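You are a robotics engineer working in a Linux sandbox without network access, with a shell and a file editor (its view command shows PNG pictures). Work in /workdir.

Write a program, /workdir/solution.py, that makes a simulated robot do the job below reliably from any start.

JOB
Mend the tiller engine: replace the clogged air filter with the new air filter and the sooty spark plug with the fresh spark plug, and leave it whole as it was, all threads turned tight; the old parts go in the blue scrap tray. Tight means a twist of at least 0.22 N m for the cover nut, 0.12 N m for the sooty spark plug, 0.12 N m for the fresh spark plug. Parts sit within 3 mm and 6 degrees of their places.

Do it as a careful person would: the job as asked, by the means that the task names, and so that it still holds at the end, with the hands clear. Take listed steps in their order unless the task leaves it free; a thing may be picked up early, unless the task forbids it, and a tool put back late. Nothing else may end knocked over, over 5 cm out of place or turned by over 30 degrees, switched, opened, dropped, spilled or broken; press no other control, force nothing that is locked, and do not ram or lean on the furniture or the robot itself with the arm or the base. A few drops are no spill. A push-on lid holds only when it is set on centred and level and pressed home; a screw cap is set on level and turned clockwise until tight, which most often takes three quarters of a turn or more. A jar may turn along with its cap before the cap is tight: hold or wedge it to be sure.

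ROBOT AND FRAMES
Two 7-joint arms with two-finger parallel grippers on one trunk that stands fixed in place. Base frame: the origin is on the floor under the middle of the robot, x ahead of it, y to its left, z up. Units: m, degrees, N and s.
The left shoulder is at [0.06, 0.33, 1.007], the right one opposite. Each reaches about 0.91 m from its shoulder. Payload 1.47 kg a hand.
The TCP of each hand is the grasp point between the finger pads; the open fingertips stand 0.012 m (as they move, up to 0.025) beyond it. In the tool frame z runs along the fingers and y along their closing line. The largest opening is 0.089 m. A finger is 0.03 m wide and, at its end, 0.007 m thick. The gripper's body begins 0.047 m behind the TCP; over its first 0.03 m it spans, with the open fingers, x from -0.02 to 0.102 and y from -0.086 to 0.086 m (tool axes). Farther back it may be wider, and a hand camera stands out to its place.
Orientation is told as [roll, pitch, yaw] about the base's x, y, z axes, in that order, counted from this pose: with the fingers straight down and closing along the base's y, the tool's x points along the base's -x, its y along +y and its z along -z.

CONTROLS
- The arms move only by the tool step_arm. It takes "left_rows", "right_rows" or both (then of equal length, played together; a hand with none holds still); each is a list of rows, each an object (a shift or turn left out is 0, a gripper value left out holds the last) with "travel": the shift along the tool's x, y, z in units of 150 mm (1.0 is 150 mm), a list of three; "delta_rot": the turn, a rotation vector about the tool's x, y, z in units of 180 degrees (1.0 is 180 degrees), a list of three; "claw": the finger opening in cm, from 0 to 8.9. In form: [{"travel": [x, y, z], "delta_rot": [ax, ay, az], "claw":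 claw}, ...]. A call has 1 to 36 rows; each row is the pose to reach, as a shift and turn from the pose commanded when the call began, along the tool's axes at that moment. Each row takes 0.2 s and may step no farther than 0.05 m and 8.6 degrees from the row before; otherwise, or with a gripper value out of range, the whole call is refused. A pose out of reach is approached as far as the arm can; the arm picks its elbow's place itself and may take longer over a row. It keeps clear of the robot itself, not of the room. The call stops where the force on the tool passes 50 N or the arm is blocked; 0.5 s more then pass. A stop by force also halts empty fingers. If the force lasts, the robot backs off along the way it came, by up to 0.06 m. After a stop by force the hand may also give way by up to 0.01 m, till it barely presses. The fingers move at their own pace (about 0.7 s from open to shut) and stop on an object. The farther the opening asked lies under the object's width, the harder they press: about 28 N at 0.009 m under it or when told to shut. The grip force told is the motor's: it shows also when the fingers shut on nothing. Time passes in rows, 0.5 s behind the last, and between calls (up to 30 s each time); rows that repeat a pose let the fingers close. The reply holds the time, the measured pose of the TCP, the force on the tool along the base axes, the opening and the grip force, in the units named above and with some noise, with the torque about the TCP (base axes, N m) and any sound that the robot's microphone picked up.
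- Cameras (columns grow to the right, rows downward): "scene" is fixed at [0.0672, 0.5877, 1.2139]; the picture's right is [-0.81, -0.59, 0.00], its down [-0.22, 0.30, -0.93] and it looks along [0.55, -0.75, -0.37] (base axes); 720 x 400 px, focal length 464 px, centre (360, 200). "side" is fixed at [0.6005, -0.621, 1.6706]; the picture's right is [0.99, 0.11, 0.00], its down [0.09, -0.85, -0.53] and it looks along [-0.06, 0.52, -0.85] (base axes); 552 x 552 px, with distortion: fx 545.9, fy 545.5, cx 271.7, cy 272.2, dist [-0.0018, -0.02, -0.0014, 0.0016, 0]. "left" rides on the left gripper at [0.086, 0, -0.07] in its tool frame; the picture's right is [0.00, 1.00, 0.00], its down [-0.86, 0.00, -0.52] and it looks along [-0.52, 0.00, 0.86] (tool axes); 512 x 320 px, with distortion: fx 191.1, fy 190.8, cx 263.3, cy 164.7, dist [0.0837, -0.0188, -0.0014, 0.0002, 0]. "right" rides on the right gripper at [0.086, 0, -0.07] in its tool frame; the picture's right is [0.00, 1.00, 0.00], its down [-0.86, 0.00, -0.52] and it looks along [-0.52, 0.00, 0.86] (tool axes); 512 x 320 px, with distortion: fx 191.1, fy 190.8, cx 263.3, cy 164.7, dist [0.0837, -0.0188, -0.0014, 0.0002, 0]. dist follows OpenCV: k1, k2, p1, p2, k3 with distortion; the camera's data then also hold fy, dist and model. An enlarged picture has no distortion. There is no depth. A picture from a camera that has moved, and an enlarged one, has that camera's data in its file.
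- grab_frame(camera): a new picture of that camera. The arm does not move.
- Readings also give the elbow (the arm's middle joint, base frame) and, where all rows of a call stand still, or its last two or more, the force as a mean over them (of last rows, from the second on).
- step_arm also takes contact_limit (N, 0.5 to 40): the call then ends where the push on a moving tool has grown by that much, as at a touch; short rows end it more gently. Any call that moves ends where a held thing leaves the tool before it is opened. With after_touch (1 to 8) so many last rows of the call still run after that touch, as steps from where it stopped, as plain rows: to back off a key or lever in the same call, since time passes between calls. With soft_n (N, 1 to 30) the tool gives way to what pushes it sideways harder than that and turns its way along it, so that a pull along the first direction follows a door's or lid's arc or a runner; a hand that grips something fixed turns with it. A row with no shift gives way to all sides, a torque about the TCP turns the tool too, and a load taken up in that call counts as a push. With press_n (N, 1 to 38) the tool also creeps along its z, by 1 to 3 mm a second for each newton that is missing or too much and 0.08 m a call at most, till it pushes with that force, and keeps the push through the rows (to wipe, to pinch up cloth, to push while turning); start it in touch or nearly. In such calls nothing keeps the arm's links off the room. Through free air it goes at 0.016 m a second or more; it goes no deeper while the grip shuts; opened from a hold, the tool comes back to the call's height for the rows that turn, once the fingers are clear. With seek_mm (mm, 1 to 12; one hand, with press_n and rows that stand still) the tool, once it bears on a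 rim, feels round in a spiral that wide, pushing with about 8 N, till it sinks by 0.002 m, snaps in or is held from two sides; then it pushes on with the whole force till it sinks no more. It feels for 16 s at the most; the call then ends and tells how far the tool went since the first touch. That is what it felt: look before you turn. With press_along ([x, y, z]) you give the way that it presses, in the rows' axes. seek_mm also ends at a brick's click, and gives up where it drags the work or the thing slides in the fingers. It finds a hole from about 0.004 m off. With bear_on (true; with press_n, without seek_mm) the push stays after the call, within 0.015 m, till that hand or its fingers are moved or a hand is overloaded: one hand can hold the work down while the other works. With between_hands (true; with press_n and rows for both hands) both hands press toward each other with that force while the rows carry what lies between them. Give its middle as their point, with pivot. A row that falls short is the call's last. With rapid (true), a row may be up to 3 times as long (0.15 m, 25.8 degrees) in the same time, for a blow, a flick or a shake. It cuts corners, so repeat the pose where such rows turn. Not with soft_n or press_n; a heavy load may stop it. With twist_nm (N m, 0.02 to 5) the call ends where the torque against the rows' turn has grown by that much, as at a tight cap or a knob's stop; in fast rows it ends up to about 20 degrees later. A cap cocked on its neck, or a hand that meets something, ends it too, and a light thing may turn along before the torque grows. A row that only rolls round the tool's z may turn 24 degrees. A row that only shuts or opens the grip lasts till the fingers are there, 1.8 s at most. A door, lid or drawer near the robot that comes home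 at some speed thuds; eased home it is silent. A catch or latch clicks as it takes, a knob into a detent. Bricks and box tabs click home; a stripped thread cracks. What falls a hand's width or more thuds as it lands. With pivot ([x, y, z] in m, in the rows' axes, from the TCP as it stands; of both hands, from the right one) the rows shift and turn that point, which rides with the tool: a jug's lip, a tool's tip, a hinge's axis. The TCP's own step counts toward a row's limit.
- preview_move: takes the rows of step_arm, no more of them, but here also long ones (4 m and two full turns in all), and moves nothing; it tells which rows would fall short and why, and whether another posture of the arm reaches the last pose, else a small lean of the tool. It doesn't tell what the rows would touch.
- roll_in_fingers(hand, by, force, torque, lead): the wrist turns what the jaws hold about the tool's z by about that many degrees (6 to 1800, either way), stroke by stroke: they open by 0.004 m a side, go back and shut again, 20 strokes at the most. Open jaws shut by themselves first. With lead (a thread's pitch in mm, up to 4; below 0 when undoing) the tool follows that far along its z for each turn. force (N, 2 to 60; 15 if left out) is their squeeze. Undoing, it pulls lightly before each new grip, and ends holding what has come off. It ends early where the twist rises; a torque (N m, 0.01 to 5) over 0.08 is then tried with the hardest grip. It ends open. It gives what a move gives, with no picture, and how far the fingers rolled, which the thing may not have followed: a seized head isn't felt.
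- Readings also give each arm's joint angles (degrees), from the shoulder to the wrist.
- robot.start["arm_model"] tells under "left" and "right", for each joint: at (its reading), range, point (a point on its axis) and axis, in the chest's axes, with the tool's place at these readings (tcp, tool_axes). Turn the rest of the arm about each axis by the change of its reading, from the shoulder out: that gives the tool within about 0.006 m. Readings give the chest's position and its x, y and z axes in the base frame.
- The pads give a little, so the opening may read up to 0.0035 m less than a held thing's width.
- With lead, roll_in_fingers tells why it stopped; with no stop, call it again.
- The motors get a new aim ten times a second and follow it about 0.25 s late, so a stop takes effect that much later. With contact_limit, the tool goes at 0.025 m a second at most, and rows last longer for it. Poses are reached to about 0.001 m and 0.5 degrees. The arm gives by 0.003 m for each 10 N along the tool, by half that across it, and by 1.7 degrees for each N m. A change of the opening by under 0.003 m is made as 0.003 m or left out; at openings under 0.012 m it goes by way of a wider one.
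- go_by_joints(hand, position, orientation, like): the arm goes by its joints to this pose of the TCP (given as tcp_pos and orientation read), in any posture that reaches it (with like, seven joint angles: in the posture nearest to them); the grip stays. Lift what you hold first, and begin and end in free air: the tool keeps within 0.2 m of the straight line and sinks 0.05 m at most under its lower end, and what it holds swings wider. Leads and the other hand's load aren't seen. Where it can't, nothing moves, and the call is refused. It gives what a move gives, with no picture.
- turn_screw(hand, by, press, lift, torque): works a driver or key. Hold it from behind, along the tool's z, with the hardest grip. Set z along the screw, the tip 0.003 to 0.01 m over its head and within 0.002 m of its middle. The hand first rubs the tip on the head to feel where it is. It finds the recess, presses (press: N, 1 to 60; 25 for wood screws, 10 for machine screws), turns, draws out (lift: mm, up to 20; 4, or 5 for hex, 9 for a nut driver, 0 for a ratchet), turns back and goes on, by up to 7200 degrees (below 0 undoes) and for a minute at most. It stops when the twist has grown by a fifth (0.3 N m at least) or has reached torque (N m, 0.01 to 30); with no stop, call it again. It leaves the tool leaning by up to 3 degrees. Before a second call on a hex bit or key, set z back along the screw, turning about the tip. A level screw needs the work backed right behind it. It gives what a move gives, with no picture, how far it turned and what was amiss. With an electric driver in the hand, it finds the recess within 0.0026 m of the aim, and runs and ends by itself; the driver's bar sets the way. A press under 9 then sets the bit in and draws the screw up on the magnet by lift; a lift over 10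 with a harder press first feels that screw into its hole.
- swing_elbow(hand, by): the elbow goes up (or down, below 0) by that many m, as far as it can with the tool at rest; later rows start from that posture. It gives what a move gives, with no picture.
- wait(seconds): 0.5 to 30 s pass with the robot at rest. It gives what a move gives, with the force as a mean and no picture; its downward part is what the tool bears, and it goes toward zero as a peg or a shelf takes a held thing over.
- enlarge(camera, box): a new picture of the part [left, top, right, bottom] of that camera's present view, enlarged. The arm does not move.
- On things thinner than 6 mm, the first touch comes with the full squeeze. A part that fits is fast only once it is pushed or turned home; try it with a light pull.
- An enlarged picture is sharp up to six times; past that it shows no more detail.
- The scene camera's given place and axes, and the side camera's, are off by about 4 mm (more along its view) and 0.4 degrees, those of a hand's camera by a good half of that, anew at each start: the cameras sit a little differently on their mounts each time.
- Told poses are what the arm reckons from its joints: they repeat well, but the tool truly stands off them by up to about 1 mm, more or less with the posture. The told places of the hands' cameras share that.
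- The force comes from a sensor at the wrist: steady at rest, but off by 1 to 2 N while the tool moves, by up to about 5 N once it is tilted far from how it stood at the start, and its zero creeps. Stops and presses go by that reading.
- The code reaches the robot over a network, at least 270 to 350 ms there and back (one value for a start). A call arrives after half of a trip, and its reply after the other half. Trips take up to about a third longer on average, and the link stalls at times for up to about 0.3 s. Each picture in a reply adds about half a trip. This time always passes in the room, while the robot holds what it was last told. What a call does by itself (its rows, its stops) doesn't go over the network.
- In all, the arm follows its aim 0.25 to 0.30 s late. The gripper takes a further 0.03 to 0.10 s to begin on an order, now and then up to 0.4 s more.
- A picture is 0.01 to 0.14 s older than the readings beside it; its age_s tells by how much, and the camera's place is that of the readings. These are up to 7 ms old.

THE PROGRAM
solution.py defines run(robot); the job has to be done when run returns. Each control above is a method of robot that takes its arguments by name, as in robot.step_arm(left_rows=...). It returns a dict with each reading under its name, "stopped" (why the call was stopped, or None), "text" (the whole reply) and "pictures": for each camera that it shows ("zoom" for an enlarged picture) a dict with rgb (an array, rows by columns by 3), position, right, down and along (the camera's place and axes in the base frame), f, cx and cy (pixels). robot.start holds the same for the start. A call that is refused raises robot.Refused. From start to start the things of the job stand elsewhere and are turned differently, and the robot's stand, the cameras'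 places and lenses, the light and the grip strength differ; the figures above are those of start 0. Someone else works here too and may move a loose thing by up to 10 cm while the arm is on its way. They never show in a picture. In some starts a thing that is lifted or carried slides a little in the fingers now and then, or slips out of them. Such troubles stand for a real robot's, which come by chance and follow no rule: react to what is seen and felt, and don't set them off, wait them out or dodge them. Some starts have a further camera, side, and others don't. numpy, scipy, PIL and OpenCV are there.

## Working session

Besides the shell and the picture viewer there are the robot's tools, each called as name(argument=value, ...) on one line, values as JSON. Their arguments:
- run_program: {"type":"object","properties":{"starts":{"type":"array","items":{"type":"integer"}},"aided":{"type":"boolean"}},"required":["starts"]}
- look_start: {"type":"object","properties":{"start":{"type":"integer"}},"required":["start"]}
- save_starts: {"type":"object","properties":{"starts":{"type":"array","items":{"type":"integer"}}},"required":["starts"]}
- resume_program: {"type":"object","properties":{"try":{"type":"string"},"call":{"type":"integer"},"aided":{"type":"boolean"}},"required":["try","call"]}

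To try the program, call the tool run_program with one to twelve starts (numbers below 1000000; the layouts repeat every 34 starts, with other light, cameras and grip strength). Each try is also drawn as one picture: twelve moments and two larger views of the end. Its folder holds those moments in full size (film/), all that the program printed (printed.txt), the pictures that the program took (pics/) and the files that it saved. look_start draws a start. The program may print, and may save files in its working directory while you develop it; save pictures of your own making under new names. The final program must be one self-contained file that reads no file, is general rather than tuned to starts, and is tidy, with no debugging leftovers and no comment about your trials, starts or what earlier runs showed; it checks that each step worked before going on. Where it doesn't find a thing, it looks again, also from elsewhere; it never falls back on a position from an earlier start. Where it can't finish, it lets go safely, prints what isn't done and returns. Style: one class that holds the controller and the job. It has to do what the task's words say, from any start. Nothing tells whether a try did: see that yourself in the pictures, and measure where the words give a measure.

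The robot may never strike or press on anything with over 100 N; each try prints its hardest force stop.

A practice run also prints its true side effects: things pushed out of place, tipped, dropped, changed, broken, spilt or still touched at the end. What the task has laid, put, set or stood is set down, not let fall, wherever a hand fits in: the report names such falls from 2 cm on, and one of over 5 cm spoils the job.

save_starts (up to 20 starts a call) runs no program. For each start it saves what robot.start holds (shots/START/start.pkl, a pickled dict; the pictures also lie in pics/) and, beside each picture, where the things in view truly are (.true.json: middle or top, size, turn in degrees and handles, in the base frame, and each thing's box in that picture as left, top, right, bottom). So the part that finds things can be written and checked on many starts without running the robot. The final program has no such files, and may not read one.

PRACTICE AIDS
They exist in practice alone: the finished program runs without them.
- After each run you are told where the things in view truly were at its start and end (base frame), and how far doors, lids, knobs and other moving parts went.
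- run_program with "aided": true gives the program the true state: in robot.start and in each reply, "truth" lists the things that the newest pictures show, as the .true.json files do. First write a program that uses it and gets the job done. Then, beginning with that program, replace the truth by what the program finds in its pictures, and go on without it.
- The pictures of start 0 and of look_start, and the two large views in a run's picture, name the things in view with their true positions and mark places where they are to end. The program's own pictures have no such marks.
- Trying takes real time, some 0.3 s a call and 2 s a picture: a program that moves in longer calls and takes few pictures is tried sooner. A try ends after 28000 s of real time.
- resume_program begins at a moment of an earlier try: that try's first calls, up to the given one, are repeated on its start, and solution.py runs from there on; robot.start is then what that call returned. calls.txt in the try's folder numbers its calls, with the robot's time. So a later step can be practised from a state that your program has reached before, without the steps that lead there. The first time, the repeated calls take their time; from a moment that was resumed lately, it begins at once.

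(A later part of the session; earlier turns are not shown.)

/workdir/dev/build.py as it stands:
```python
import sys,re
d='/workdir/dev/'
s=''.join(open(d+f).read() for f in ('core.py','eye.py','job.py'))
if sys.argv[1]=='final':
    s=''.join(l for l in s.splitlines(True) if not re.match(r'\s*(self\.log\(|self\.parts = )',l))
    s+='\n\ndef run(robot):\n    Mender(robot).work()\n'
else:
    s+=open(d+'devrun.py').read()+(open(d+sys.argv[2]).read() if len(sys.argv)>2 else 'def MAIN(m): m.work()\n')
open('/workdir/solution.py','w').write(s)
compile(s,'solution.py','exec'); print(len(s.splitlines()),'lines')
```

```bash
cd /workdir/dev; cat job.py; cat devrun.py
```

```text
    # ------------------------------------------------------------------ finding

    def look(self):
        """A new picture from the hand's camera."""
        if self.reading['time_s'] > PATIENCE:
            raise RuntimeError('the job takes too long')
        picture = self.robot.grab_frame(camera=self.hand)['pictures'][self.hand]
        self.balance(picture)
        return picture

    def examine(self, picture, name, guess):
        """The score and pose of a thing near a guess, from an enlargement of the present view."""
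        middle, size = self.middle(name, guess), np.array(picture['rgb'].shape[1::-1])
        radius = np.ptp(self.cloud(name), axis=0).max() / 2 + 22
        depth = max((middle - self.camera(picture)) @ picture['along'], 50)
        half = size * np.clip(radius * picture['f'] / depth / size[1], 1 / 12, 0.49)
        centre = np.clip(self.project(picture, middle), half, size - half)
        box = np.int32([centre - half, centre + half]).ravel().tolist()
        enlarged = self.robot.enlarge(camera=self.hand, box=box)['pictures']['zoom']
        others = self.rests(name, middle) if name in RESTS and middle[2] < self.bench + 43 else []
        found = [self.recognise(enlarged, name, self.headings(name, pose), 18) for pose in [guess, *others]]
        self.log('   rests', [(round(other[0], 2), *self.lean(other[1]).round().astype(int).tolist()) for other in found])
        return max(found, key=lambda match: match[0] + 0.08 * (match[1][:3, 2] @ guess[:3, 2] > 0.85))

    def confirm(self, picture, name, guesses, doubt=1.0):
        """Note a thing's place if it is seen near any of some guesses; more doubt asks for a better match."""
        best, place = doubt * SURE[name], None
        for guess in guesses:
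            score, pose = self.examine(picture, name, guess)
            if name == NEW_PLUG and pose[2, 2] > 0.9:
                score += 0.3    # end on, little of its white shows
            if score > best and self.over_bench(self.middle(name, pose)):
                best, place = score, pose
            if best > 2 * SURE[name]:
                break
        if place is not None:
            self.places[name] = place
            if name in ROUND and self.on_seat(name):
                self.places[name] = self.seat(name)
        return place is not None

    def spot(self, name, guesses=(), doubt=1.35):
        """Look for a thing near some guesses and all over the bench in view; tell whether it is found."""
        picture = self.look()
        spots = self.beside(np.mgrid[-150:411:80, -420:461:80, :1].reshape(3, -1).T)
        likely = [pose for score, pose in self.candidates(picture, name, spots, 80) if score > SURE[name] / 2]
        return self.confirm(picture, name, [*guesses, *likely], doubt)

    def viewpoint(self, camera, pitch):
        """The hand's pose that has the camera look down from a point."""
        return self.drawn_in(self.frame(camera, self.bearing(camera), pitch) @ inv(self.frame(CAMERA)))

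    def viewpoints(self, near):
        return [self.viewpoint(np.append(near[:2], self.bench) + offset, pitch) for offset, pitch in VIEWS]

    def search(self, name, near, guesses=()):
        """Look for a thing from one viewpoint after the other, starting over a likely spot."""
        self.places.pop(name, None)
        self.claw = self.claw if self.held else 89
        for doubt, view in itertools.product((1.35, 1.05), self.viewpoints(near)):
            poses = self.route(view)
            if poses:
                if max(self.apart(view, self.pose())) > 3:
                    self.follow(poses)
                if self.spot(name, guesses, doubt):
                    return
        if name != LEAFLET:
            raise RuntimeError(f'the {name} is nowhere to be seen')

    def locate(self, name):
        """See where exactly a thing is; search for it if it is not where it was."""
        place = self.places[name]
        if not self.confirm(self.look(), name, [place]):
            self.search(name, self.middle(name, place), [place])

    def inspect(self, name, turns):
        """See a thing that stays put from close above, with the wrist at the first of some turns that will do."""
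        spot = self.places[name][:3, 3] + (0, 0, HOLDS.get(name, [24])[0] + HOVER)
        for turn in turns:
            pose = self.frame(spot, self.bearing(spot) + turn)
            poses = self.within_reach(pose, 160) and self.route(pose)
            if poses:
                self.follow(poses)
                picture = self.look()
                if self.confirm(picture, name, [self.places[name]]):
                    return picture
        raise RuntimeError(f'the {name} is not to be seen from close by')

    def recover(self, name):
        """Find a part that has slipped from the fingers: on the bench, or where it was being put or taken."""
        last = self.pose() @ self.in_hand
        self.log('DROP', name, last[:3, 3])
        sockets = [self.seat(name), *[self.raised(self.places[BLOCK], BLOCK_FLOOR)] * (name in PLUGS)]
        self.slide(self.raised(self.pose(), HOVER))
        near = [socket for socket in sockets if name in ROUND or norm((socket - last)[:2, 3]) < 25]
        self.search(name, last[:3, 3], near)

    def sight_engine(self, picture):
        """The score and pose of the best match for the engine in a picture of the bench."""
        self.balance(picture)
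        spots = np.mgrid[450:851:100, -500:501:100, self.bench:self.bench + 1].reshape(3, -1).T
        found = [self.recognise(picture, ENGINE, self.headings(ENGINE, pose), 20)
                 for _, pose in self.candidates(picture, ENGINE, spots, 100)[:1]]
        return found[0] if found else (0, None)

    def find_engine(self):
        """Find the engine in the first pictures, or else from farther out."""
        found = []
        for self.hand in ('left', 'right'):
            found.append(self.sight_engine(self.robot.start['pictures'][self.hand]))
        for self.hand, out in itertools.product(('right', 'left'), (0, 1, -1)):
            if max(score for score, _ in found) < SURE[ENGINE]:
                home = self.pose()
                self.slide(self.viewpoint(self.shoulder() + (480, 150 * out, 200), -30))
                found.append(self.sight_engine(self.look()))
                self.slide(home)
        score, pose = max(found, key=lambda match: match[0])
        if score < SURE[ENGINE]:
            raise RuntimeError('the engine is nowhere to be seen')
        self.places[ENGINE] = pose

    def gauge_engine(self):
        """Look down on the engine for its place, and take the bench's height from its size in the picture."""
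        self.travel(self.viewpoint(self.beside((x, 160, 420)), -30) for x in (-20, -80, 40))
        picture = self.look()
        _, pose = self.recognise(picture, ENGINE, self.headings(ENGINE, self.places[ENGINE]), 60)
        sight = self.middle(ENGINE, pose) - self.camera(picture)
        guesses = [self.frame(sight * rise / sight[2]) @ pose for rise in range(-80, 81, 20)]
        score, self.places[ENGINE] = self.recognise(picture, ENGINE, guesses, 12)
        if score < SURE[ENGINE]:
            raise RuntimeError('the engine is not where it seemed to be')
        self.bench = self.places[ENGINE][2, 3]
        self.places.update({name: self.seat(name) for name in (COVER, NUT, OLD_PLUG)})

    def calibrate(self):
        """See the nut from opposite sides and touch the cover beside it: that tells how the camera truly sits."""
        self.claw, sightings = HOLDS[NUT][2], []
        for turn in (180 - WRIST_TURN, -WRIST_TURN):
            picture = self.inspect(NUT, turn + np.array([0, 10, 20]))
            sightings.append((picture, self.middle(NUT, self.places[NUT])))
        nut = np.mean([seen for _, seen in sightings], 0)
        self.places[NUT][:2, 3] = nut[:2]
        grasp = self.turned_grasp(NUT, -1)
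        self.travel([self.backed(grasp, 40)])
        self.settle(self.backed(grasp, 40))
        if not self.land(grasp, 30):
            raise RuntimeError('the cover is not felt where it is seen')
        rise = self.pose()[2, 3] - self.places[NUT][2, 3]
        self.withdraw()
        nut[2] += rise
        for picture, seen in sightings:
            true, seen = (np.array([nut, seen]) - self.camera(picture)) @ self.view_axes(picture).T
            self.mount += (true - seen * true[2] / seen[2]) / 2
        shift = self.frame(nut - self.middle(NUT, self.seat(NUT)))
        self.log('calibrated', rise, self.mount, shift[:3, 3])
        self.places[NUT][:2, 3] = self.seat(NUT)[:2, 3]
        self.places = {name: shift @ place for name, place in self.places.items()}
        self.bench += rise

    def choose_hand(self):
        """Work with the hand that reaches both ends of the engine best; put the other aside."""
        spots = [self.raised(self.seat(COVER), 145), self.raised(self.seat(OLD_PLUG), 65)]
        front = self.frame(self.beside(WORKPLACE))

        def merit(hand):
            return min(-10, *(self.stretch(spot, hand)[0] for spot in spots)), self.stretch(front, hand)[0]

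        for self.hand, aside in zip(sorted(('left', 'right'), key=merit), (True, False)):
            side = 1 if self.hand == 'left' else -1
            self.roll(-side * self.reading[self.hand + '_joint angles'][6])
            if aside:
                self.slide(self.frame(self.shoulder() + (240, 120 * side, 120), 27 * side))

    def survey(self):
        """Find everything on the bench."""
        self.find_engine()
        self.choose_hand()
        self.gauge_engine()
        for name in [name for name in (LEAFLET, TRAY) if not self.spot(name)]:
            self.search(name, self.beside((100, 120, 0)))
        self.calibrate()
        for name in (BLOCK, NEW_FILTER, NEW_PLUG):
            self.search(name, self.beside(WORKPLACE))

    # ------------------------------------------------------------------ the job

    def remove(self, name):
        """Take a part off the engine and end holding it."""
        if name not in ROUND:
            self.unscrew(name)
        else:
            self.take(name)
            self.slide(self.raised(self.pose(), SEATS[name][1] + SPARE), 12)
        if name != OLD_PLUG:
            self.carry_low(self.pose(), self.gates(self.beside((0, -220, 0))))

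    def put_aside(self, name):
        if self.on_seat(name):
            self.remove(name)
            self.park()
            self.locate(name)
        return not self.on_seat(name)

    def scrap(self, name):
        self.places.setdefault(name, self.seat(name))
        if not self.in_tray(name):
            self.remove(name) if self.on_seat(name) else self.take(name)
            if self.pose()[1, 3] < self.places[ENGINE][1, 3]:
                self.pass_engine()
            self.lay_in_tray()
            self.locate(name)
        return self.in_tray(name)

    def fit(self, name):
        """Bring a part into the hand so that it hangs straight, and put it on the engine."""
        if name == NEW_PLUG and self.places[name][2, 2] < 0.9:
            self.claw = 60
            self.inspect(BLOCK, (0, 45, -45, 90, -90))
        for _ in range(9):
            self.remove(name) if self.on_seat(name) else self.take(name)
            if self.in_hand[2, 2] > 0.995 and self.gripped_square(name):
                break
            if name == NEW_PLUG and self.by_waist():
                self.stand_in_block()
            elif name == NEW_PLUG and self.width() > 40:
                self.drag()
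            else:
                self.park()
        else:
            raise RuntimeError(f'the {name} cannot be taken upright')
        if name in TIGHT:
            self.screw_in()
        else:
            self.slip_on()
            self.locate(name)
        return self.on_seat(name)

    def do(self, step, name):
        """Do a step until it has worked; a part that slips from the fingers is found again."""
        for _ in range(5):
            try:
                if step(name):
                    return
            except InterruptedError:
                self.recover(name)
        raise RuntimeError(f'the {name} does not stay where it is put')

    def rest(self):
        """Take the hand clear of the work."""
        self.claw = 89
        self.travel(self.viewpoints(self.beside(WORKPLACE)))

    def give_up(self):
        """Leave what is held on its thread or on the bench, and take the hand clear."""
        if self.held and self.held in TIGHT and self.apart(self.pose() @ self.in_hand, self.seat(self.held))[0] < 9:
            self.release(HOLDS[self.held][2])
        if self.held:
            self.park()
        if ENGINE in self.places:
            self.rest()

    def work(self):
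        """Do the whole job, or tell what is left of it."""
        steps = [(self.put_aside, NUT), (self.put_aside, COVER), (self.scrap, OLD_FILTER), (self.fit, NEW_FILTER),
                 (self.fit, COVER), (self.fit, NUT), (self.scrap, OLD_PLUG), (self.fit, NEW_PLUG)]
        troubles = (RuntimeError, InterruptedError, self.robot.Refused)
        try:
            self.survey()
            while steps:
                self.do(*steps[0])
                steps.pop(0)
            self.rest()
            print('The engine is mended.')
        except troubles as trouble:
            self.log('FAILED', trouble)
            print(f'Stopped: {trouble}.')
            for step, name in steps:
                print(f"Not done: {step.__name__.replace('_', ' ')} the {name}.")
            try:
                self.give_up()
            except troubles as trouble:
                print(f'The hand is not clear: {trouble}.')


import json, traceback, os, pickle
TRUE = {NUT: 'cover nut', COVER: 'air cleaner cover', OLD_FILTER: 'clogged air filter', NEW_FILTER: 'new air filter',
        OLD_PLUG: 'sooty spark plug', NEW_PLUG: 'fresh spark plug', TRAY: 'blue scrap tray'}
class Watchdog:
    def __init__(s, robot, calls=2000, seconds=3000):
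        s.robot, s.count, s.calls, s.start, s.Refused = robot, 0, calls, robot.start, robot.Refused
        s.until = robot.start['time_s'] + seconds; s.now = 0; s.truth = {}; s.zoom = None
        for t in robot.start.get('truth') or []: s.truth[t['name']] = t
    def __getattr__(s, name):
        def call(**kw):
            s.count += 1
            if s.count > s.calls or s.now > s.until: raise KeyboardInterrupt('watchdog')
            rep = getattr(s.robot, name)(**kw); s.now = rep.get('time_s') or s.now
            for t in rep.get('truth') or []: s.truth[t['name']] = t
            if name == 'enlarge': s.zoom = rep['pictures']['zoom']
            if name == 'preview_move' and 'every row is in reach' not in rep['text']:
                with open('log.txt', 'a') as f: print('   preview:', rep['text'][:200], file=f)
            return rep
        return call
class Dev(Mender):
    looks = []
    def log(s, *a):
        if a[0] == 'FAILED': a = a + (traceback.format_exc()[-700:], s.reading['stopped'])
        with open('log.txt', 'a') as f: print(f"{s.reading['time_s']:.0f} c{s.robot.count}", *[np.round(x, 2) if isinstance(x, (float, np.ndarray)) else x for x in a], file=f)
    def examine(s, picture, name, guess):
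        score, pose = super().examine(picture, name, guess)
        t = s.robot.truth.get(TRUE.get(name)); m = s.middle(name, pose)
        err = (np.array(t.get('centre') or t['top']) * 1000 - m)[:2] if t else None
        s.log('  see', name, score, 'at', m.round(), 'h', round(s.heading(pose)) if pose[2, 2] > 0.8 else s.lean(pose).round(), 'shift', round(float(norm((m - s.middle(name, guess))[:2])), 1), *(['err', err.round(1), 'yaw', t['yaw'], 'tilt', t.get('tilt')] if t else []))
        s.looks.append(dict(call=s.robot.count, name=name, guess=guess, pose=pose, score=score, truth=t, hand=s.pose(), width=s.width(), zoom={k: v for k, v in s.robot.zoom.items() if k != 'rgb'},
                            state={k: (dict(v) if isinstance(v, dict) else np.copy(v) if isinstance(v, np.ndarray) else v) for k, v in vars(s).items() if k not in ('robot', 'reading')}))
        pickle.dump(s.looks, open('looks.pkl', 'wb'))
        return score, pose
    def candidates(s, picture, name, spots, spacing):
        found = super().candidates(picture, name, spots, spacing)
        s.log(' cand', name, [round(f[0], 2) for f in found]); return found
    def do(s, step, name):
        s.nstep = getattr(s, 'nstep', -1) + 1
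        pickle.dump({k: v for k, v in vars(s).items() if k not in ('robot', 'reading')}, open(f'state{s.nstep}.pkl', 'wb'))
        s.log('step', s.nstep, name); super().do(step, name)
    def gauge_engine(s):
        super().gauge_engine(); s.log('engine', s.hand, s.places[ENGINE][:3, 3], s.heading(s.places[ENGINE]))
def run(robot):
    m = Dev(Watchdog(robot))
    try:
        MAIN(m); m.log('END')
    except BaseException as e:
        m.log('FAILED', 'crash'); print('CRASH', repr(e)[:150])
```

```bash
cd /workdir/dev; cat eye.py; cat m_slip2.py; cat summ3.py; cat tl.sh
```

```text
    # ------------------------------------------------------------------ seeing

    @staticmethod
    def camera(picture):
        return 1000 * np.array(picture['position'])

    @staticmethod
    def view_axes(picture):
        return np.array([picture['right'], picture['down'], picture['along']])

    def project(self, picture, points):
        """Where points show in a picture."""
        seen = (points - self.camera(picture)) @ self.view_axes(picture).T - self.mount
        flat = seen[..., :2] / np.maximum(seen[..., 2:], 0.3 * norm(seen, axis=-1, keepdims=True))
        if picture.get('dist') is not None:
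            square = np.minimum((flat ** 2).sum(-1, keepdims=True), 2.5)
            flat = flat * (1 + picture['dist'][0] * square + picture['dist'][1] * square ** 2)
        return flat * (picture['f'], picture.get('fy') or picture['f']) + (picture['cx'], picture['cy'])

    @staticmethod
    def corners(kind, low, high):
        """The corners of a solid; a cylinder has many."""
        if kind == 'box':
            return np.array(list(itertools.product(*zip(low, high))), float)
        if kind == 'wing':
            unit = [(out * np.sign(low[0]), side, up) for out, up in WING for side in (-1, 1)]
        else:
            angles = np.radians(np.arange(0, 360, 60 if kind == 'hex' else 12))
            unit = [(np.cos(angle), np.sin(angle), end) for angle in angles for end in (-1, 1)]
        return (np.roll(unit, kind == 'x', 1) * np.subtract(high, low) + np.add(low, high)) / 2

    def outlines(self, picture, solids, pose, above=0):
        """Those solids that reach above a height with their outlines, from the farthest to the nearest."""
        bodies = [(solid, self.carried(pose, self.corners(solid[0], *solid[2:]))) for solid in solids]
        bodies.sort(key=lambda body: -norm(body[1].mean(0) - self.camera(picture)))
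        return [(solid, cv2.convexHull(np.float32(self.project(picture, points)))[:, 0])
                for solid, points in bodies if points[:, 2].max() > above]

    def in_view(self, picture, sought=None, above=0):
        """The part of a picture that is filled neither by the hand nor by other things above a height."""
        fingers = [('box', None, np.subtract(low, 2) * (1, side, 1), np.add(high, 2) * (1, side, 1))
                   for low, high in self.finger(self.width()) for side in (-1, 1)]
        things = [(SHAPES[name], place) for name, place in self.places.items() if name != sought]
        if self.held:
            things.append((SHAPES[self.held], self.pose() @ self.in_hand))
        mask = np.ones(picture['rgb'].shape[:2], np.float32)
        for solids, pose in [(fingers, self.pose()), *things]:
            for _, outline in self.outlines(picture, solids, pose, above):
                cv2.fillConvexPoly(mask, np.int32(outline), 0)
        return cv2.erode(mask, np.ones((3, 3)))

    def balance(self, picture):
        """Take the grey of the bench from a whole picture."""
        pixels = picture['rgb'][self.in_view(picture) > 0]
        self.grey = np.median(pixels[pixels.mean(1) >= np.percentile(pixels.mean(1), 45)], 0)

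    def study(self, picture, name, pose):
        """Maps of a picture: how well each pixel suits the colours of a thing, and how the edges run."""
        middle = self.middle(name, pose)
        shown = self.in_view(picture, name, middle[2])
        logs = np.float32(np.log((picture['rgb'] + 8.0) / (self.grey + 8)))
        logs = cv2.GaussianBlur(logs, (0, 0), 0.8)
        light, red, blue = logs.mean(2), logs[..., 0] - logs[..., 1], logs[..., 2] - logs[..., 1]
        bench = np.float32(shown * (np.hypot(red, blue) < 0.08) * (np.abs(light) < 0.7) + 1e-4)
        span = (int(70 * picture['f'] / norm(middle - self.camera(picture))) | 1,) * 2
        lighter = light - cv2.blur(light * bench, span) / cv2.blur(bench, span)
        features = dict(light=light, red=red, blue=blue, lighter=lighter)
        maps = {}
        for colour in {solid[1] for solid in SHAPES[name]} - {None}:
            tested, weight = TELLTALE.get(colour, (colour, 1))
            inside = [np.minimum(features[key] - low, high - features[key]) / SOFTNESS[key]
                      for key, (low, high) in COLOURS[tested].items()]
            maps[colour] = shown * np.clip(weight * np.min(inside, 0), -abs(weight), 1)
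        across, down = (cv2.Sobel(logs, -1, *order, scale=1 / 8) for order in ((1, 0), (0, 1)))
        edges = np.dstack([(across ** 2 - down ** 2).sum(2), 2 * (across * down).sum(2)])
        maps['edges'] = edges * (shown / ((across ** 2 + down ** 2).sum(2) + 0.002))[..., None]
        return maps

    def sketch(self, picture, name, pose):
        """Draw a thing as the picture would show it: a layer for each map, and the corner of the drawing."""
        outlines = self.outlines(picture, SHAPES[name], pose)
        points = np.clip(np.vstack([outline for _, outline in outlines]), -60, np.add(picture['rgb'].shape[1::-1], 60))
        corner = np.floor(points.min(0)) - 1
        size = np.int32(points.max(0) - corner + 2)[::-1]
        colours, labels, edges = [None, None], np.zeros(size, np.uint8), np.zeros((*size, 2), np.float32)
        for (kind, colour, _, _), outline in outlines:
            colours += [colour] * (colour not in colours)
            fixed = np.int32(16 * (outline - corner))
            cv2.fillConvexPoly(labels, fixed, colours.index(colour, 1), shift=4)
            cv2.fillConvexPoly(edges, fixed, (0, 0), shift=4)
            run = np.roll(outline, 1, 0) - outline
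            angles = 2 * np.arctan2(run[:, 1], run[:, 0], dtype=float) if kind != 'patch' else ()
            for start, end, angle in zip(fixed.tolist(), np.roll(fixed, 1, 0).tolist(), angles):
                cv2.line(edges, start, end, (-np.cos(angle), -np.sin(angle)), shift=4)
        layers = {colour: np.float32((labels == index) / max(np.count_nonzero(labels), 1))
                  for index, colour in enumerate(colours) if colour}
        layers['edges'] = np.float32(2 * edges / max(np.count_nonzero(edges.any(2)), 1))
        return layers, corner

    def match(self, picture, maps, name, pose, radius):
        """Shift a thing over the bench, by up to a radius, to where it suits the maps best; return score and pose."""
        layers, corner = self.sketch(picture, name, pose)
        pixels = self.project(picture, self.middle(name, pose) + np.eye(3) * (1, 1, 0))
        slope = (pixels[:2] - pixels[2]).T
        margin = np.int32(np.minimum(radius * np.abs(slope).sum(1), 150)) + 1
        size = layers['edges'].shape[1::-1] + 2 * margin
        crop = np.column_stack([np.eye(2), margin - corner])
        parts = {key: cv2.matchTemplate(cv2.warpAffine(maps[key], crop, size, flags=cv2.INTER_NEAREST), layer, cv2.TM_CCORR)
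                 for key, layer in layers.items()}
        scores = cv2.GaussianBlur(sum(parts.values()), (0, 0), 1)
        _, score, _, peak = cv2.minMaxLoc(scores)
        self.parts = {k: round(float(v[peak[1], peak[0]]), 2) for k, v in parts.items()}
        return score, self.frame(np.append(np.linalg.lstsq(slope, peak - margin, rcond=None)[0], 0)) @ pose

    def middle(self, name, pose):
        corners = np.vstack([solid[2:] for solid in SHAPES[name]])
        return self.carried(pose, (corners.min(0) + corners.max(0)) / 2)

    def turned(self, name, pose, angle):
        """A pose turned about the upright through the thing's middle."""
        middle = self.middle(name, pose)
        return self.frame(middle, angle) @ self.frame(-middle) @ pose

    def recognise(self, picture, name, guesses, radius):
        """The score and pose of the best match near any of some guesses."""
        maps = self.study(picture, name, guesses[0])

        def best(poses, within):
            return max((self.match(picture, maps, name, pose, within) for pose in poses), key=lambda found: found[0])

        score, pose = best(guesses, radius)
        for step in (6, 3, 1.5, 0.7):
            angles = (0,) if name in ROUND and abs(pose[2, 2]) > 0.9 else (0, -step, step)
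            score, pose = best([self.turned(name, pose, angle) for angle in angles], 2 * step + 2)
        return score, pose

    def headings(self, name, pose):
        """A standing pose turned in all the ways that look different, a lying one through a quarter turn."""
        angles = TURNS[name] if abs(pose[2, 2]) > 0.8 else (-30, 0, 30) if name in ROUND else range(-45, 45, 15)
        return [self.turned(name, pose, angle) for angle in angles]

    def resting_pose(self, name, spot, tilt, heading, spin=0):
        """How a thing rests on the bench at some tilt, with its middle over a spot."""
        pose = self.frame(heading=heading, pitch=27 * (name == LEAFLET), roll=tilt) @ self.frame(heading=spin)
        foot = min(self.carried(pose, self.corners(kind, low, high))[:, 2].min() for kind, _, low, high in SHAPES[name])
        return self.frame(np.append((spot - self.middle(name, pose))[:2], self.bench - foot)) @ pose

    def rests(self, name, spot):
        """The ways in which a thing can stand or lie at a spot, the lying ones for each quarter turn."""
        return [self.resting_pose(name, spot, tilt, heading, spin)
                for tilt in RESTS.get(name, [0]) for heading in range(0, 360, 90 if tilt % 180 else 360)
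                for spin in ((-22, 22) if (name, tilt) == (NUT, 90) else (0,))]

    def settled(self, name, pose):
        """How a part comes to rest when it is let go in a pose."""
        tilt, way = self.lean(pose)
        rest = min(RESTS[name], key=lambda rest: abs(rest - tilt))
        return self.resting_pose(name, self.middle(name, pose), rest, way + 90 if rest else self.heading(pose))

    def candidates(self, picture, name, spots, spacing):
        """The scores and poses of the likeliest matches of a thing near some spots of the bench."""
        pixels = self.project(picture, spots)
        shown = ((pixels > 0) & (pixels < picture['rgb'].shape[1::-1])).all(1)
        poses = [pose for spot in spots[shown] for pose in self.rests(name, spot)]
        maps = poses and self.study(picture, name, poses[len(poses) // 2])
        found = [self.match(picture, maps, name, turned, 0.6 * spacing)
                 for pose in poses for turned in self.headings(name, pose)]
        distinct = []
        for score, pose in sorted(found, key=lambda match: -match[0]):
            middle = self.middle(name, pose)
            if len(distinct) < 4 and all(norm(middle - self.middle(name, other)) > 25 for _, other in distinct):
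                distinct += [(score, pose)] * bool(name == ENGINE or self.over_bench(middle))
        return distinct
def MAIN(m):
    import random
    rng = random.Random(int(m.robot.start['pictures']['right']['rgb'].sum()))
    armed = {'n': 0}
    follow = Dev.follow
    def slipping(s, poses):
        if s.held and armed['n'] > 0:
            last = s.pose()
            for k, pose in enumerate(poses[:34]):
                armed['left'] -= s.apart(last, pose)[0]; last = pose
                if armed['left'] < 0:
                    armed['n'] -= 1; armed['left'] = rng.uniform(30, 1100)
                    rows = s.rows(poses[:k + 1])
                    for row in rows[s.hand + '_rows'][k:]: row['claw'] = min(s.width() + 12, 89) / 10
                    s.reading = s.robot.step_arm(**rows); name, s.held = s.held, None
                    s.claw = rows[s.hand + '_rows'][-1]['claw'] * 10
                    raise InterruptedError(name)
        follow(s, poses)
    Dev.follow = slipping
    do = Dev.do
    def armed_do(s, step, name):
        armed.update(n=1 + (name == NEW_PLUG), left=rng.uniform(30, 480) + (rng.random() < 0.5) * 500 * (name == NEW_PLUG))
        try: do(s, step, name)
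        finally: armed['n'] = 0
    Dev.do = armed_do
    m.survey()
    for step, name in ((m.scrap, OLD_PLUG), (m.fit, NEW_PLUG), (m.put_aside, NUT), (m.fit, NUT)):
        try: m.do(step, name)
        except RuntimeError as e:
            m.log('FAILED', e); print(name, e)
            if m.held: m.give_up()
            if name in (OLD_PLUG,): m.places.pop(name, None)
import sys,glob,re
for d in sorted(glob.glob(f'/workdir/runs/{sys.argv[1]}_*'),key=lambda d:int(d.split('start')[1])):
    L=open(d+'/log.txt').read().splitlines(); st=int(d.split('start')[1]); out=[]
    for l in L:
        w=l.split()
        if len(w)<3 or not w[1].startswith('c'): continue
        k=w[2]; rest=' '.join(w[3:])
        if k in('DROP','missed','seek','drag','FAILED'): out.append(f'{w[1]} {k} '+re.sub(r'\.\d*','',rest)[:48])
        if k=='slip_on' and float(w[-1])>2.5: out.append(f'{w[1]} slip_on {w[-1]}')
        if k=='cand' and out is not None and 'step' in ' '.join(x for x in L[:L.index(l)] if ' step ' in x): out.append('S')
        if k=='start' and ' 0 ' not in l: out.append(f'{w[1]} start {rest}')
        if k=='block' and not rest.startswith('0 0.0'): out.append('hop')
    print(st,f'L{st%34}',L[-1][:30],'|','; '.join(out))
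grep -v "rests" /workdir/runs/$1/log.txt | grep -E "^[0-9]+ c|preview" | awk -v a=$2 -v b=${3:-99999} '{c=substr($2,2)+0; if ($1=="preview:") c=l; l=c; if (c>=a && c<=b) print}' | sed -E 's/ +/ /g; s/\. / /g; s/\.\]/]/g; s/^[0-9]+ //' | cut -c1-150 | head -${4:-14}
```

```bash
cd /workdir/dev; python build.py final; python -m pyflakes ../solution.py 2>/dev/null | head; awk 'length>120' ../solution.py | wc -l; grep -n "self.log\|self.parts" ../solution.py
```

```text
1394 lines
6
```

run_program(starts=[100,101,102,103])

```text
start 100: the program ran to its end; ended at 913 s after 497 calls; force stops 0; side effects: none; picture: runs/033_start100/film.png
truly, at the start (base frame, m): new air filter middle [0.675, -0.137, 0.764], turned 0.0 degrees; air cleaner cover middle [0.6, -0.032, 0.865], turned -90.0 degrees; fresh spark plug middle [0.495, -0.077, 0.749], turned -40.0 degrees; cover nut middle [0.6, -0.032, 0.909], turned -90.0 degrees; sooty spark plug middle [0.6, 0.088, 0.895], turned -90.0 degrees; blue scrap tray top [0.61, 0.32, 0.744], turned -90.0 degrees
truly, at the end (base frame, m): new air filter middle [0.599, -0.033, 0.856], turned 12.0 degrees; air cleaner cover middle [0.599, -0.031, 0.865], turned -92.0 degrees; fresh spark plug middle [0.6, 0.088, 0.895], turned -52.0 degrees; cover nut middle [0.6, -0.032, 0.909], turned -101.0 degrees; sooty spark plug middle [0.576, 0.307, 0.753], turned 156.0 degrees; blue scrap tray top [0.61, 0.32, 0.744], turned -90.0 degrees
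The engine is mended.

start 101: the program ran to its end; ended at 975 s after 539 calls; force stops 0; side effects: none; picture: runs/033_start101/film.png
truly, at the start (base frame, m): new air filter middle [0.716, -0.255, 0.764], turned 73.0 degrees; air cleaner cover middle [0.6, -0.132, 0.865], turned -90.0 degrees; fresh spark plug middle [0.528, -0.151, 0.752], turned 85.0 degrees; cover nut middle [0.6, -0.132, 0.909], turned -90.0 degrees; sooty spark plug middle [0.6, -0.012, 0.895], turned -90.0 degrees; blue scrap tray top [0.61, 0.22, 0.744], turned -90.0 degrees
truly, at the end (base frame, m): new air filter middle [0.601, -0.131, 0.856], turned 87.0 degrees; air cleaner cover middle [0.599, -0.132, 0.865], turned -86.0 degrees; fresh spark plug middle [0.6, -0.012, 0.895], turned -60.0 degrees; cover nut middle [0.6, -0.132, 0.909], turned -111.0 degrees; clogged air filter middle [0.642, 0.163, 0.768], turned -58.0 degrees; sooty spark plug middle [0.584, 0.214, 0.753], turned 121.0 degrees; blue scrap tray top [0.61, 0.22, 0.744], turned -90.0 degrees
The engine is mended.

start 102: the program ran to its end; ended at 946 s after 519 calls; force stops 0; side effects: none; picture: runs/033_start102/film.png
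truly, at the start (base frame, m): new air filter middle [0.463, -0.122, 0.764], turned -27.0 degrees; air cleaner cover middle [0.6, -0.182, 0.865], turned -90.0 degrees; fresh spark plug middle [0.559, -0.414, 0.749], turned -54.0 degrees; cover nut middle [0.6, -0.182, 0.909], turned -90.0 degrees; sooty spark plug middle [0.6, -0.062, 0.895], turned -90.0 degrees; blue scrap tray top [0.61, 0.17, 0.744], turned -90.0 degrees; scrap tray middle [0.61, 0.17, 0.755], turned -90.0 degrees
truly, at the end (base frame, m): new air filter middle [0.6, -0.181, 0.856], turned -39.0 degrees; air cleaner cover middle [0.599, -0.183, 0.865], turned -91.0 degrees; fresh spark plug middle [0.6, -0.062, 0.895], turned -64.0 degrees; cover nut middle [0.6, -0.182, 0.909], turned -12.0 degrees; clogged air filter middle [0.572, 0.223, 0.768], turned -64.0 degrees; sooty spark plug middle [0.585, 0.14, 0.753], turned -94.0 degrees; blue scrap tray top [0.61, 0.17, 0.744], turned -90.0 degrees
The engine is mended.

start 103: the program ran to its end; ended at 903 s after 491 calls; force stops 0; side effects: none; picture: runs/033_start103/film.png
truly, at the start (base frame, m): new air filter middle [0.732, -0.167, 0.764], turned 1.0 degrees; air cleaner cover middle [0.6, -0.082, 0.865], turned -90.0 degrees; fresh spark plug middle [0.663, -0.3, 0.749], turned 6.0 degrees; cover nut middle [0.6, -0.082, 0.909], turned -90.0 degrees; sooty spark plug middle [0.6, 0.038, 0.895], turned -90.0 degrees; blue scrap tray top [0.61, 0.27, 0.744], turned -90.0 degrees
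truly, at the end (base frame, m): new air filter middle [0.601, -0.082, 0.856], turned 8.0 degrees; air cleaner cover middle [0.601, -0.082, 0.865], turned -80.0 degrees; fresh spark plug middle [0.6, 0.038, 0.895], turned -56.0 degrees; cover nut middle [0.6, -0.082, 0.909], turned -102.0 degrees; clogged air filter middle [0.64, 0.212, 0.768], turned -85.0 degrees; sooty spark plug middle [0.586, 0.264, 0.753], turned 124.0 degrees; blue scrap tray top [0.61, 0.27, 0.744], turned -90.0 degrees
The engine is mended.
```

View /workdir/runs/033_start100/film.png

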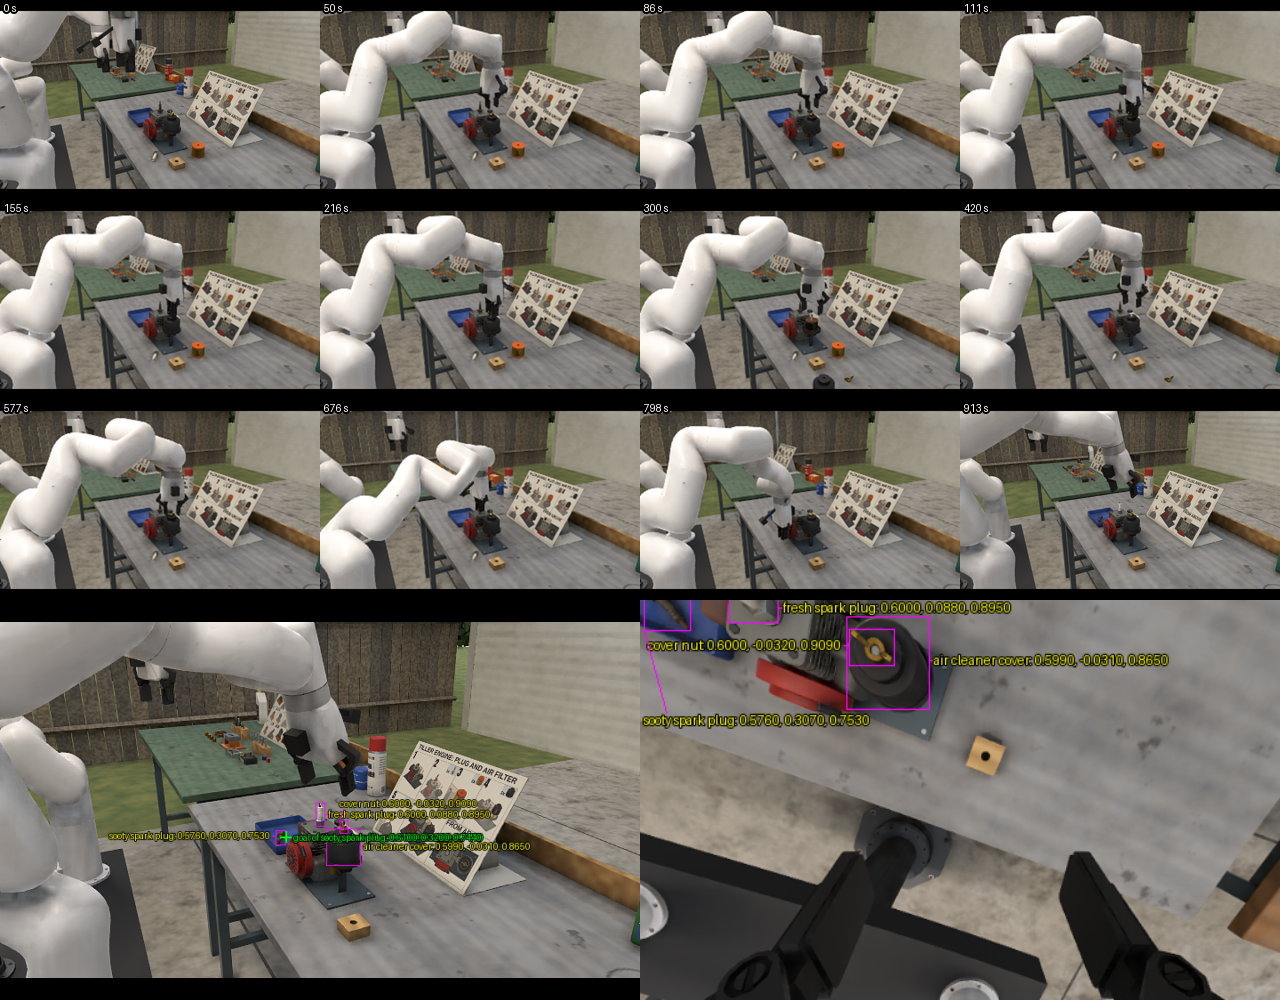

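```bash
cd /workdir; cp solution.py dev/final_033.py; ls runs/033_start100; cat runs/033_start100/printed.txt; for s in 95 67; do echo == $s; grep -n "step" runs/032_start$s/log.txt; done
```

```text
calls.txt
film
film.png
pics
printed.txt
solution.py
The engine is mended.
== 95
30:61 c40 step 0 sooty plug
45:221 c124 step 1 fresh plug
112:599 c340 step 2 cover nut
132:769 c444 step 3 cover nut
170:    try: m.do(step, name)
173:    try: do(s, step, name)
176:    s.log('step', s.nstep, name); super().do(step, name)
179:    if step(name):
== 67
30:61 c39 step 0 sooty plug
51:203 c117 step 1 fresh plug
149:725 c403 step 2 cover nut
169:893 c506 step 3 cover nut
207:    try: m.do(step, name)
210:    try: do(s, step, name)
213:    s.log('step', s.nstep, name); super().do(step, name)
216:    if step(name):
```

```bash
cd /workdir; ls runs/033_start100/pics | tail -30 | tr '\n' ' '; echo; sh dev/tl.sh 032_start95 340 700 60; echo; sh dev/tl.sh 032_start67 403 800 60
```

```text
280_zoom.json 280_zoom.png 284_right.json 284_right.png 285_zoom.json 285_zoom.png 386_right.json 386_right.png 387_zoom.json 387_zoom.png 451_right.json 451_right.png 452_zoom.json 452_zoom.png 458_right.json 458_right.png 459_zoom.json 459_zoom.png 462_right.json 462_right.png 463_zoom.json 463_zoom.png 466_right.json 466_right.png 467_zoom.json 467_zoom.png 486_right.json 486_right.png 487_zoom.json 487_zoom.png 
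c340 step 2 cover nut
c344 see cover nut 2.19 at [599 -32 909] h 90 shift 0.0 err [ 1.1 -0 ] yaw -90.0 tilt 0
c352 knob 159.0
c354 shut 18.0
c361 shut 18.0
c370 shut 18.0
c377 shut 18.0
c388 shut 18.0
c397 shut 18.0
c406 shut 18.0
c417 shut 18.0
c424 shut 18.0
c432 shut 18.0
c435 free cover nut 1888.88 [599.69 -31.81]
c436 low cover nut [ 56 -99 0] 159
c439 DROP cover nut [ 632.59 -223.07 804.16]
c443 cand cover nut [0.74, 0.21, 0.2, 0.19]
c444 see cover nut 2.23 at [ 633 -220 750] h 82 shift 2.8 err [ 1.2 -1 ] yaw -99.0 tilt 0
c444 step 3 cover nut
c448 see cover nut 2.17 at [ 634 -220 750] h 81 shift 1.0 err [ 0.2 -0.9] yaw -99.0 tilt 0
c452 shut 18.0
c453 low cover nut [ 56 -99 0] 25
c456 DROP cover nut [627.81 -81.87 919.2 ]
c460 cand cover nut [1.51, 0.25, 0.24, 0.2]
c461 see cover nut 2.22 at [ 571 -304 747] h [ 122 -177] shift 3.4 err [ 1.3 -1.7] yaw -88.0 tilt 121
c465 see cover nut 2.27 at [ 571 -306 747] h [ 122 -179] shift 1.6 err [ 0.8 -0.2] yaw -88.0 tilt 121
c473 shut 38.0
c482 see cover nut 2.22 at [ 550 -303 747] h [ 122 -176] shift 1.9 err [ 0.5 -0.4] yaw -86.0 tilt 121
c494 shut 38.0
c503 see cover nut 2.26 at [ 530 -304 747] h [ 122 -176] shift 1.1 err [ 0.5 -0.4] yaw -86.0 tilt 121
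c508 shut 38.0
c517 see cover nut 2.25 at [ 509 -304 747] h [ 122 -177] shift 2.4 err [ 0.9 -0.1] yaw -87.0 tilt 121
c526 shut 38.0
c535 see cover nut 2.25 at [ 490 -303 747] h [ 122 -175] shift 1.4 err [ 1 -0.6] yaw -85.0 tilt 121
c542 shut 38.0
c551 see cover nut 2.28 at [ 490 -303 747] h [ 122 -176] shift 1.9 err [0.5 0.2] yaw -86.0 tilt 121
c563 shut 38.0
c572 see cover nut 2.27 at [ 490 -304 747] h [ 122 -176] shift 1.9 err [ 0.5 -0.3] yaw -86.0 tilt 121
c579 shut 38.0
c588 see cover nut 2.22 at [ 490 -304 747] h [ 122 -177] shift 1.9 err [ 0.5 -0.3] yaw -86.0 tilt 121
c595 shut 38.0
c604 see cover nut 2.29 at [ 489 -304 747] h [ 122 -178] shift 2.8 err [1.4 0.2] yaw -88.0 tilt 121
c610 shut 38.0
c615 FAILED the cover nut cannot be taken upright Traceback (most recent call last):
c615 END

c403 step 2 cover nut
c407 see cover nut 2.15 at [ 599 -133 908] h 90 shift 0.3 err [0.8 0.9] yaw -90.0 tilt 0
c411 knob 159.2
c416 shut 18.0
c424 shut 18.0
c430 shut 18.0
c436 shut 18.0
c444 shut 18.0
c455 shut 18.0
c465 shut 18.0
c474 shut 18.0
c485 shut 18.0
c496 shut 18.0
c499 free cover nut 1880.05 [ 600.09 -132.19]
c500 low cover nut [ 29 -110 0] 160
c501 DROP cover nut [ 629.3 -243.08 779.43]
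c505 cand cover nut [0.89, 0.18, 0.17, 0.17]
c506 see cover nut 2.19 at [ 629 -247 749] h 156 shift 0.8 err [0.1 2.5] yaw -24.0 tilt 0
c506 step 3 cover nut
c510 see cover nut 2.18 at [ 628 -246 749] h 157 shift 1.6 err [0.8 1 ] yaw -24.0 tilt 0
c516 shut 18.0
c517 low cover nut [ 29 -110 0] 50
c518 DROP cover nut [ 629.52 -242.01 779.1 ]
c522 cand cover nut [1.33, 0.17, 0.17, 0.16]
c523 see cover nut 2.17 at [ 633 -205 746] h [122 85] shift 1.4 err [-0.9 2.4] yaw 174.0 tilt 121
c527 see cover nut 2.25 at [ 632 -204 746] h [122 84] shift 1.7 err [0 1] yaw 174.0 tilt 121
c532 shut 38.0
c541 see cover nut 2.22 at [ 550 -404 746] h [122 172] shift 2.3 err [0.4 0.6] yaw -98.0 tilt 121
c553 shut 38.0
c562 see cover nut 2.22 at [ 530 -403 746] h [122 171] shift 2.2 err [0.3 0.3] yaw -98.0 tilt 121
c568 shut 38.0
c577 see cover nut 2.22 at [ 511 -405 746] h [122 172] shift 1.2 err [0 0.6] yaw -98.0 tilt 121
c585 shut 38.0
c594 see cover nut 2.21 at [ 491 -404 746] h [122 170] shift 1.4 err [0.4 0.2] yaw -99.0 tilt 121
c606 shut 38.0
c615 see cover nut 2.21 at [ 491 -404 746] h [122 170] shift 0.9 err [-0.1 1.1] yaw -99.0 tilt 121
c627 shut 38.0
c636 see cover nut 2.23 at [ 490 -404 746] h [122 170] shift 1.8 err [-0.1 1.1] yaw -100.0 tilt 121
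c644 shut 38.0
c653 see cover nut 2.22 at [ 490 -405 746] h [122 170] shift 2.5 err [0.4 0.8] yaw -99.0 tilt 121
c658 shut 38.0
c667 see cover nut 2.22 at [ 490 -405 746] h [122 170] shift 1.7 err [-0.5 1 ] yaw -99.0 tilt 121
c676 shut 38.0
c681 FAILED the cover nut cannot be taken upright Traceback (most recent call last):
c681 END
```

```bash
cd /workdir/dev; cat t10.py; cat t6.py; sed -n 1,40p ../runs/032_start95/calls.txt | cut -c1-150 | head -5
```

```text
from lk import *
import itertools
for run,c in (('030_start44',189),('030_start55',193)):
    l=[l for l in looks(run) if l['call']==c][0]; m=mk(l); m.reading={'chest position':[0,0,1.007]}
    name=l['name']; m.places[name]=l['pose']; g=m.backed(l['hand'],-HOVER); m.pose=lambda:g; m.width=lambda:55
    m.held=name; m.in_hand=inv(g)@m.places.pop(name); m.note_attitude()
    print(m.lean(g).round(), m.lean(m.taken_as).round(), m.in_hand.round(2)[:3])
    o=m.tray_options(); P=list(m.placings(o)); print(len(o),len(P))
    if o and not P:
        h=o[0][1]@inv(m.in_hand); pts=m.carried(h,m.hand_cloud(67)); print(m.stretch(h),m.gaps(pts).round(),pts[:,2].min())
    print(m.places[TRAY][:3,3], m.heading(m.places[TRAY]))
from lk import *
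def redo(l):
    m=mk(l); pic=load(l['file']); full=load(l['full'])
    class Rb:
        def enlarge(s,**k): return {'pictures':{'zoom':pic}}
    m.robot=Rb(); log=[]; m.log=lambda *a:log.append(a); sc,P=m.examine(full,l['name'],l['guess'])
    t=l['truth']; e=(np.array(t['centre'])*1000-m.middle(l['name'],P)).round(1) if t and 'centre' in t else None
    return m,pic,sc,P,e,log[0][1:]
if __name__=='__main__':
  ims=[]
  for r,cs in (('024_start55',[190,195]),('024_start39',[172,202,246]),('024_start36',[136])):
    L=looks(r)
    for c in cs:
        l=min(L,key=lambda l:abs(l['call']-c)); t=time.time(); m,pic,sc,P,e,lg=redo(l); print(c,round(sc,2),m.lean(P).round(),e,l['truth']['tilt'],l['truth']['yaw'],sorted(lg[0])[::-1][:4],f'{time.time()-t:.1f}s')
        ims.append(cv2.resize(overlay(m,pic,l['name'],P),(340,212),interpolation=cv2.INTER_AREA))
  cv2.imwrite('m1.png',vcat([hcat(ims[:3]),hcat(ims[3:])]))
1 7.7 s step_arm
2 10.8 s step_arm
3 13.1 s step_arm
4 13.5 s preview_move
5 16.2 s step_arm
```

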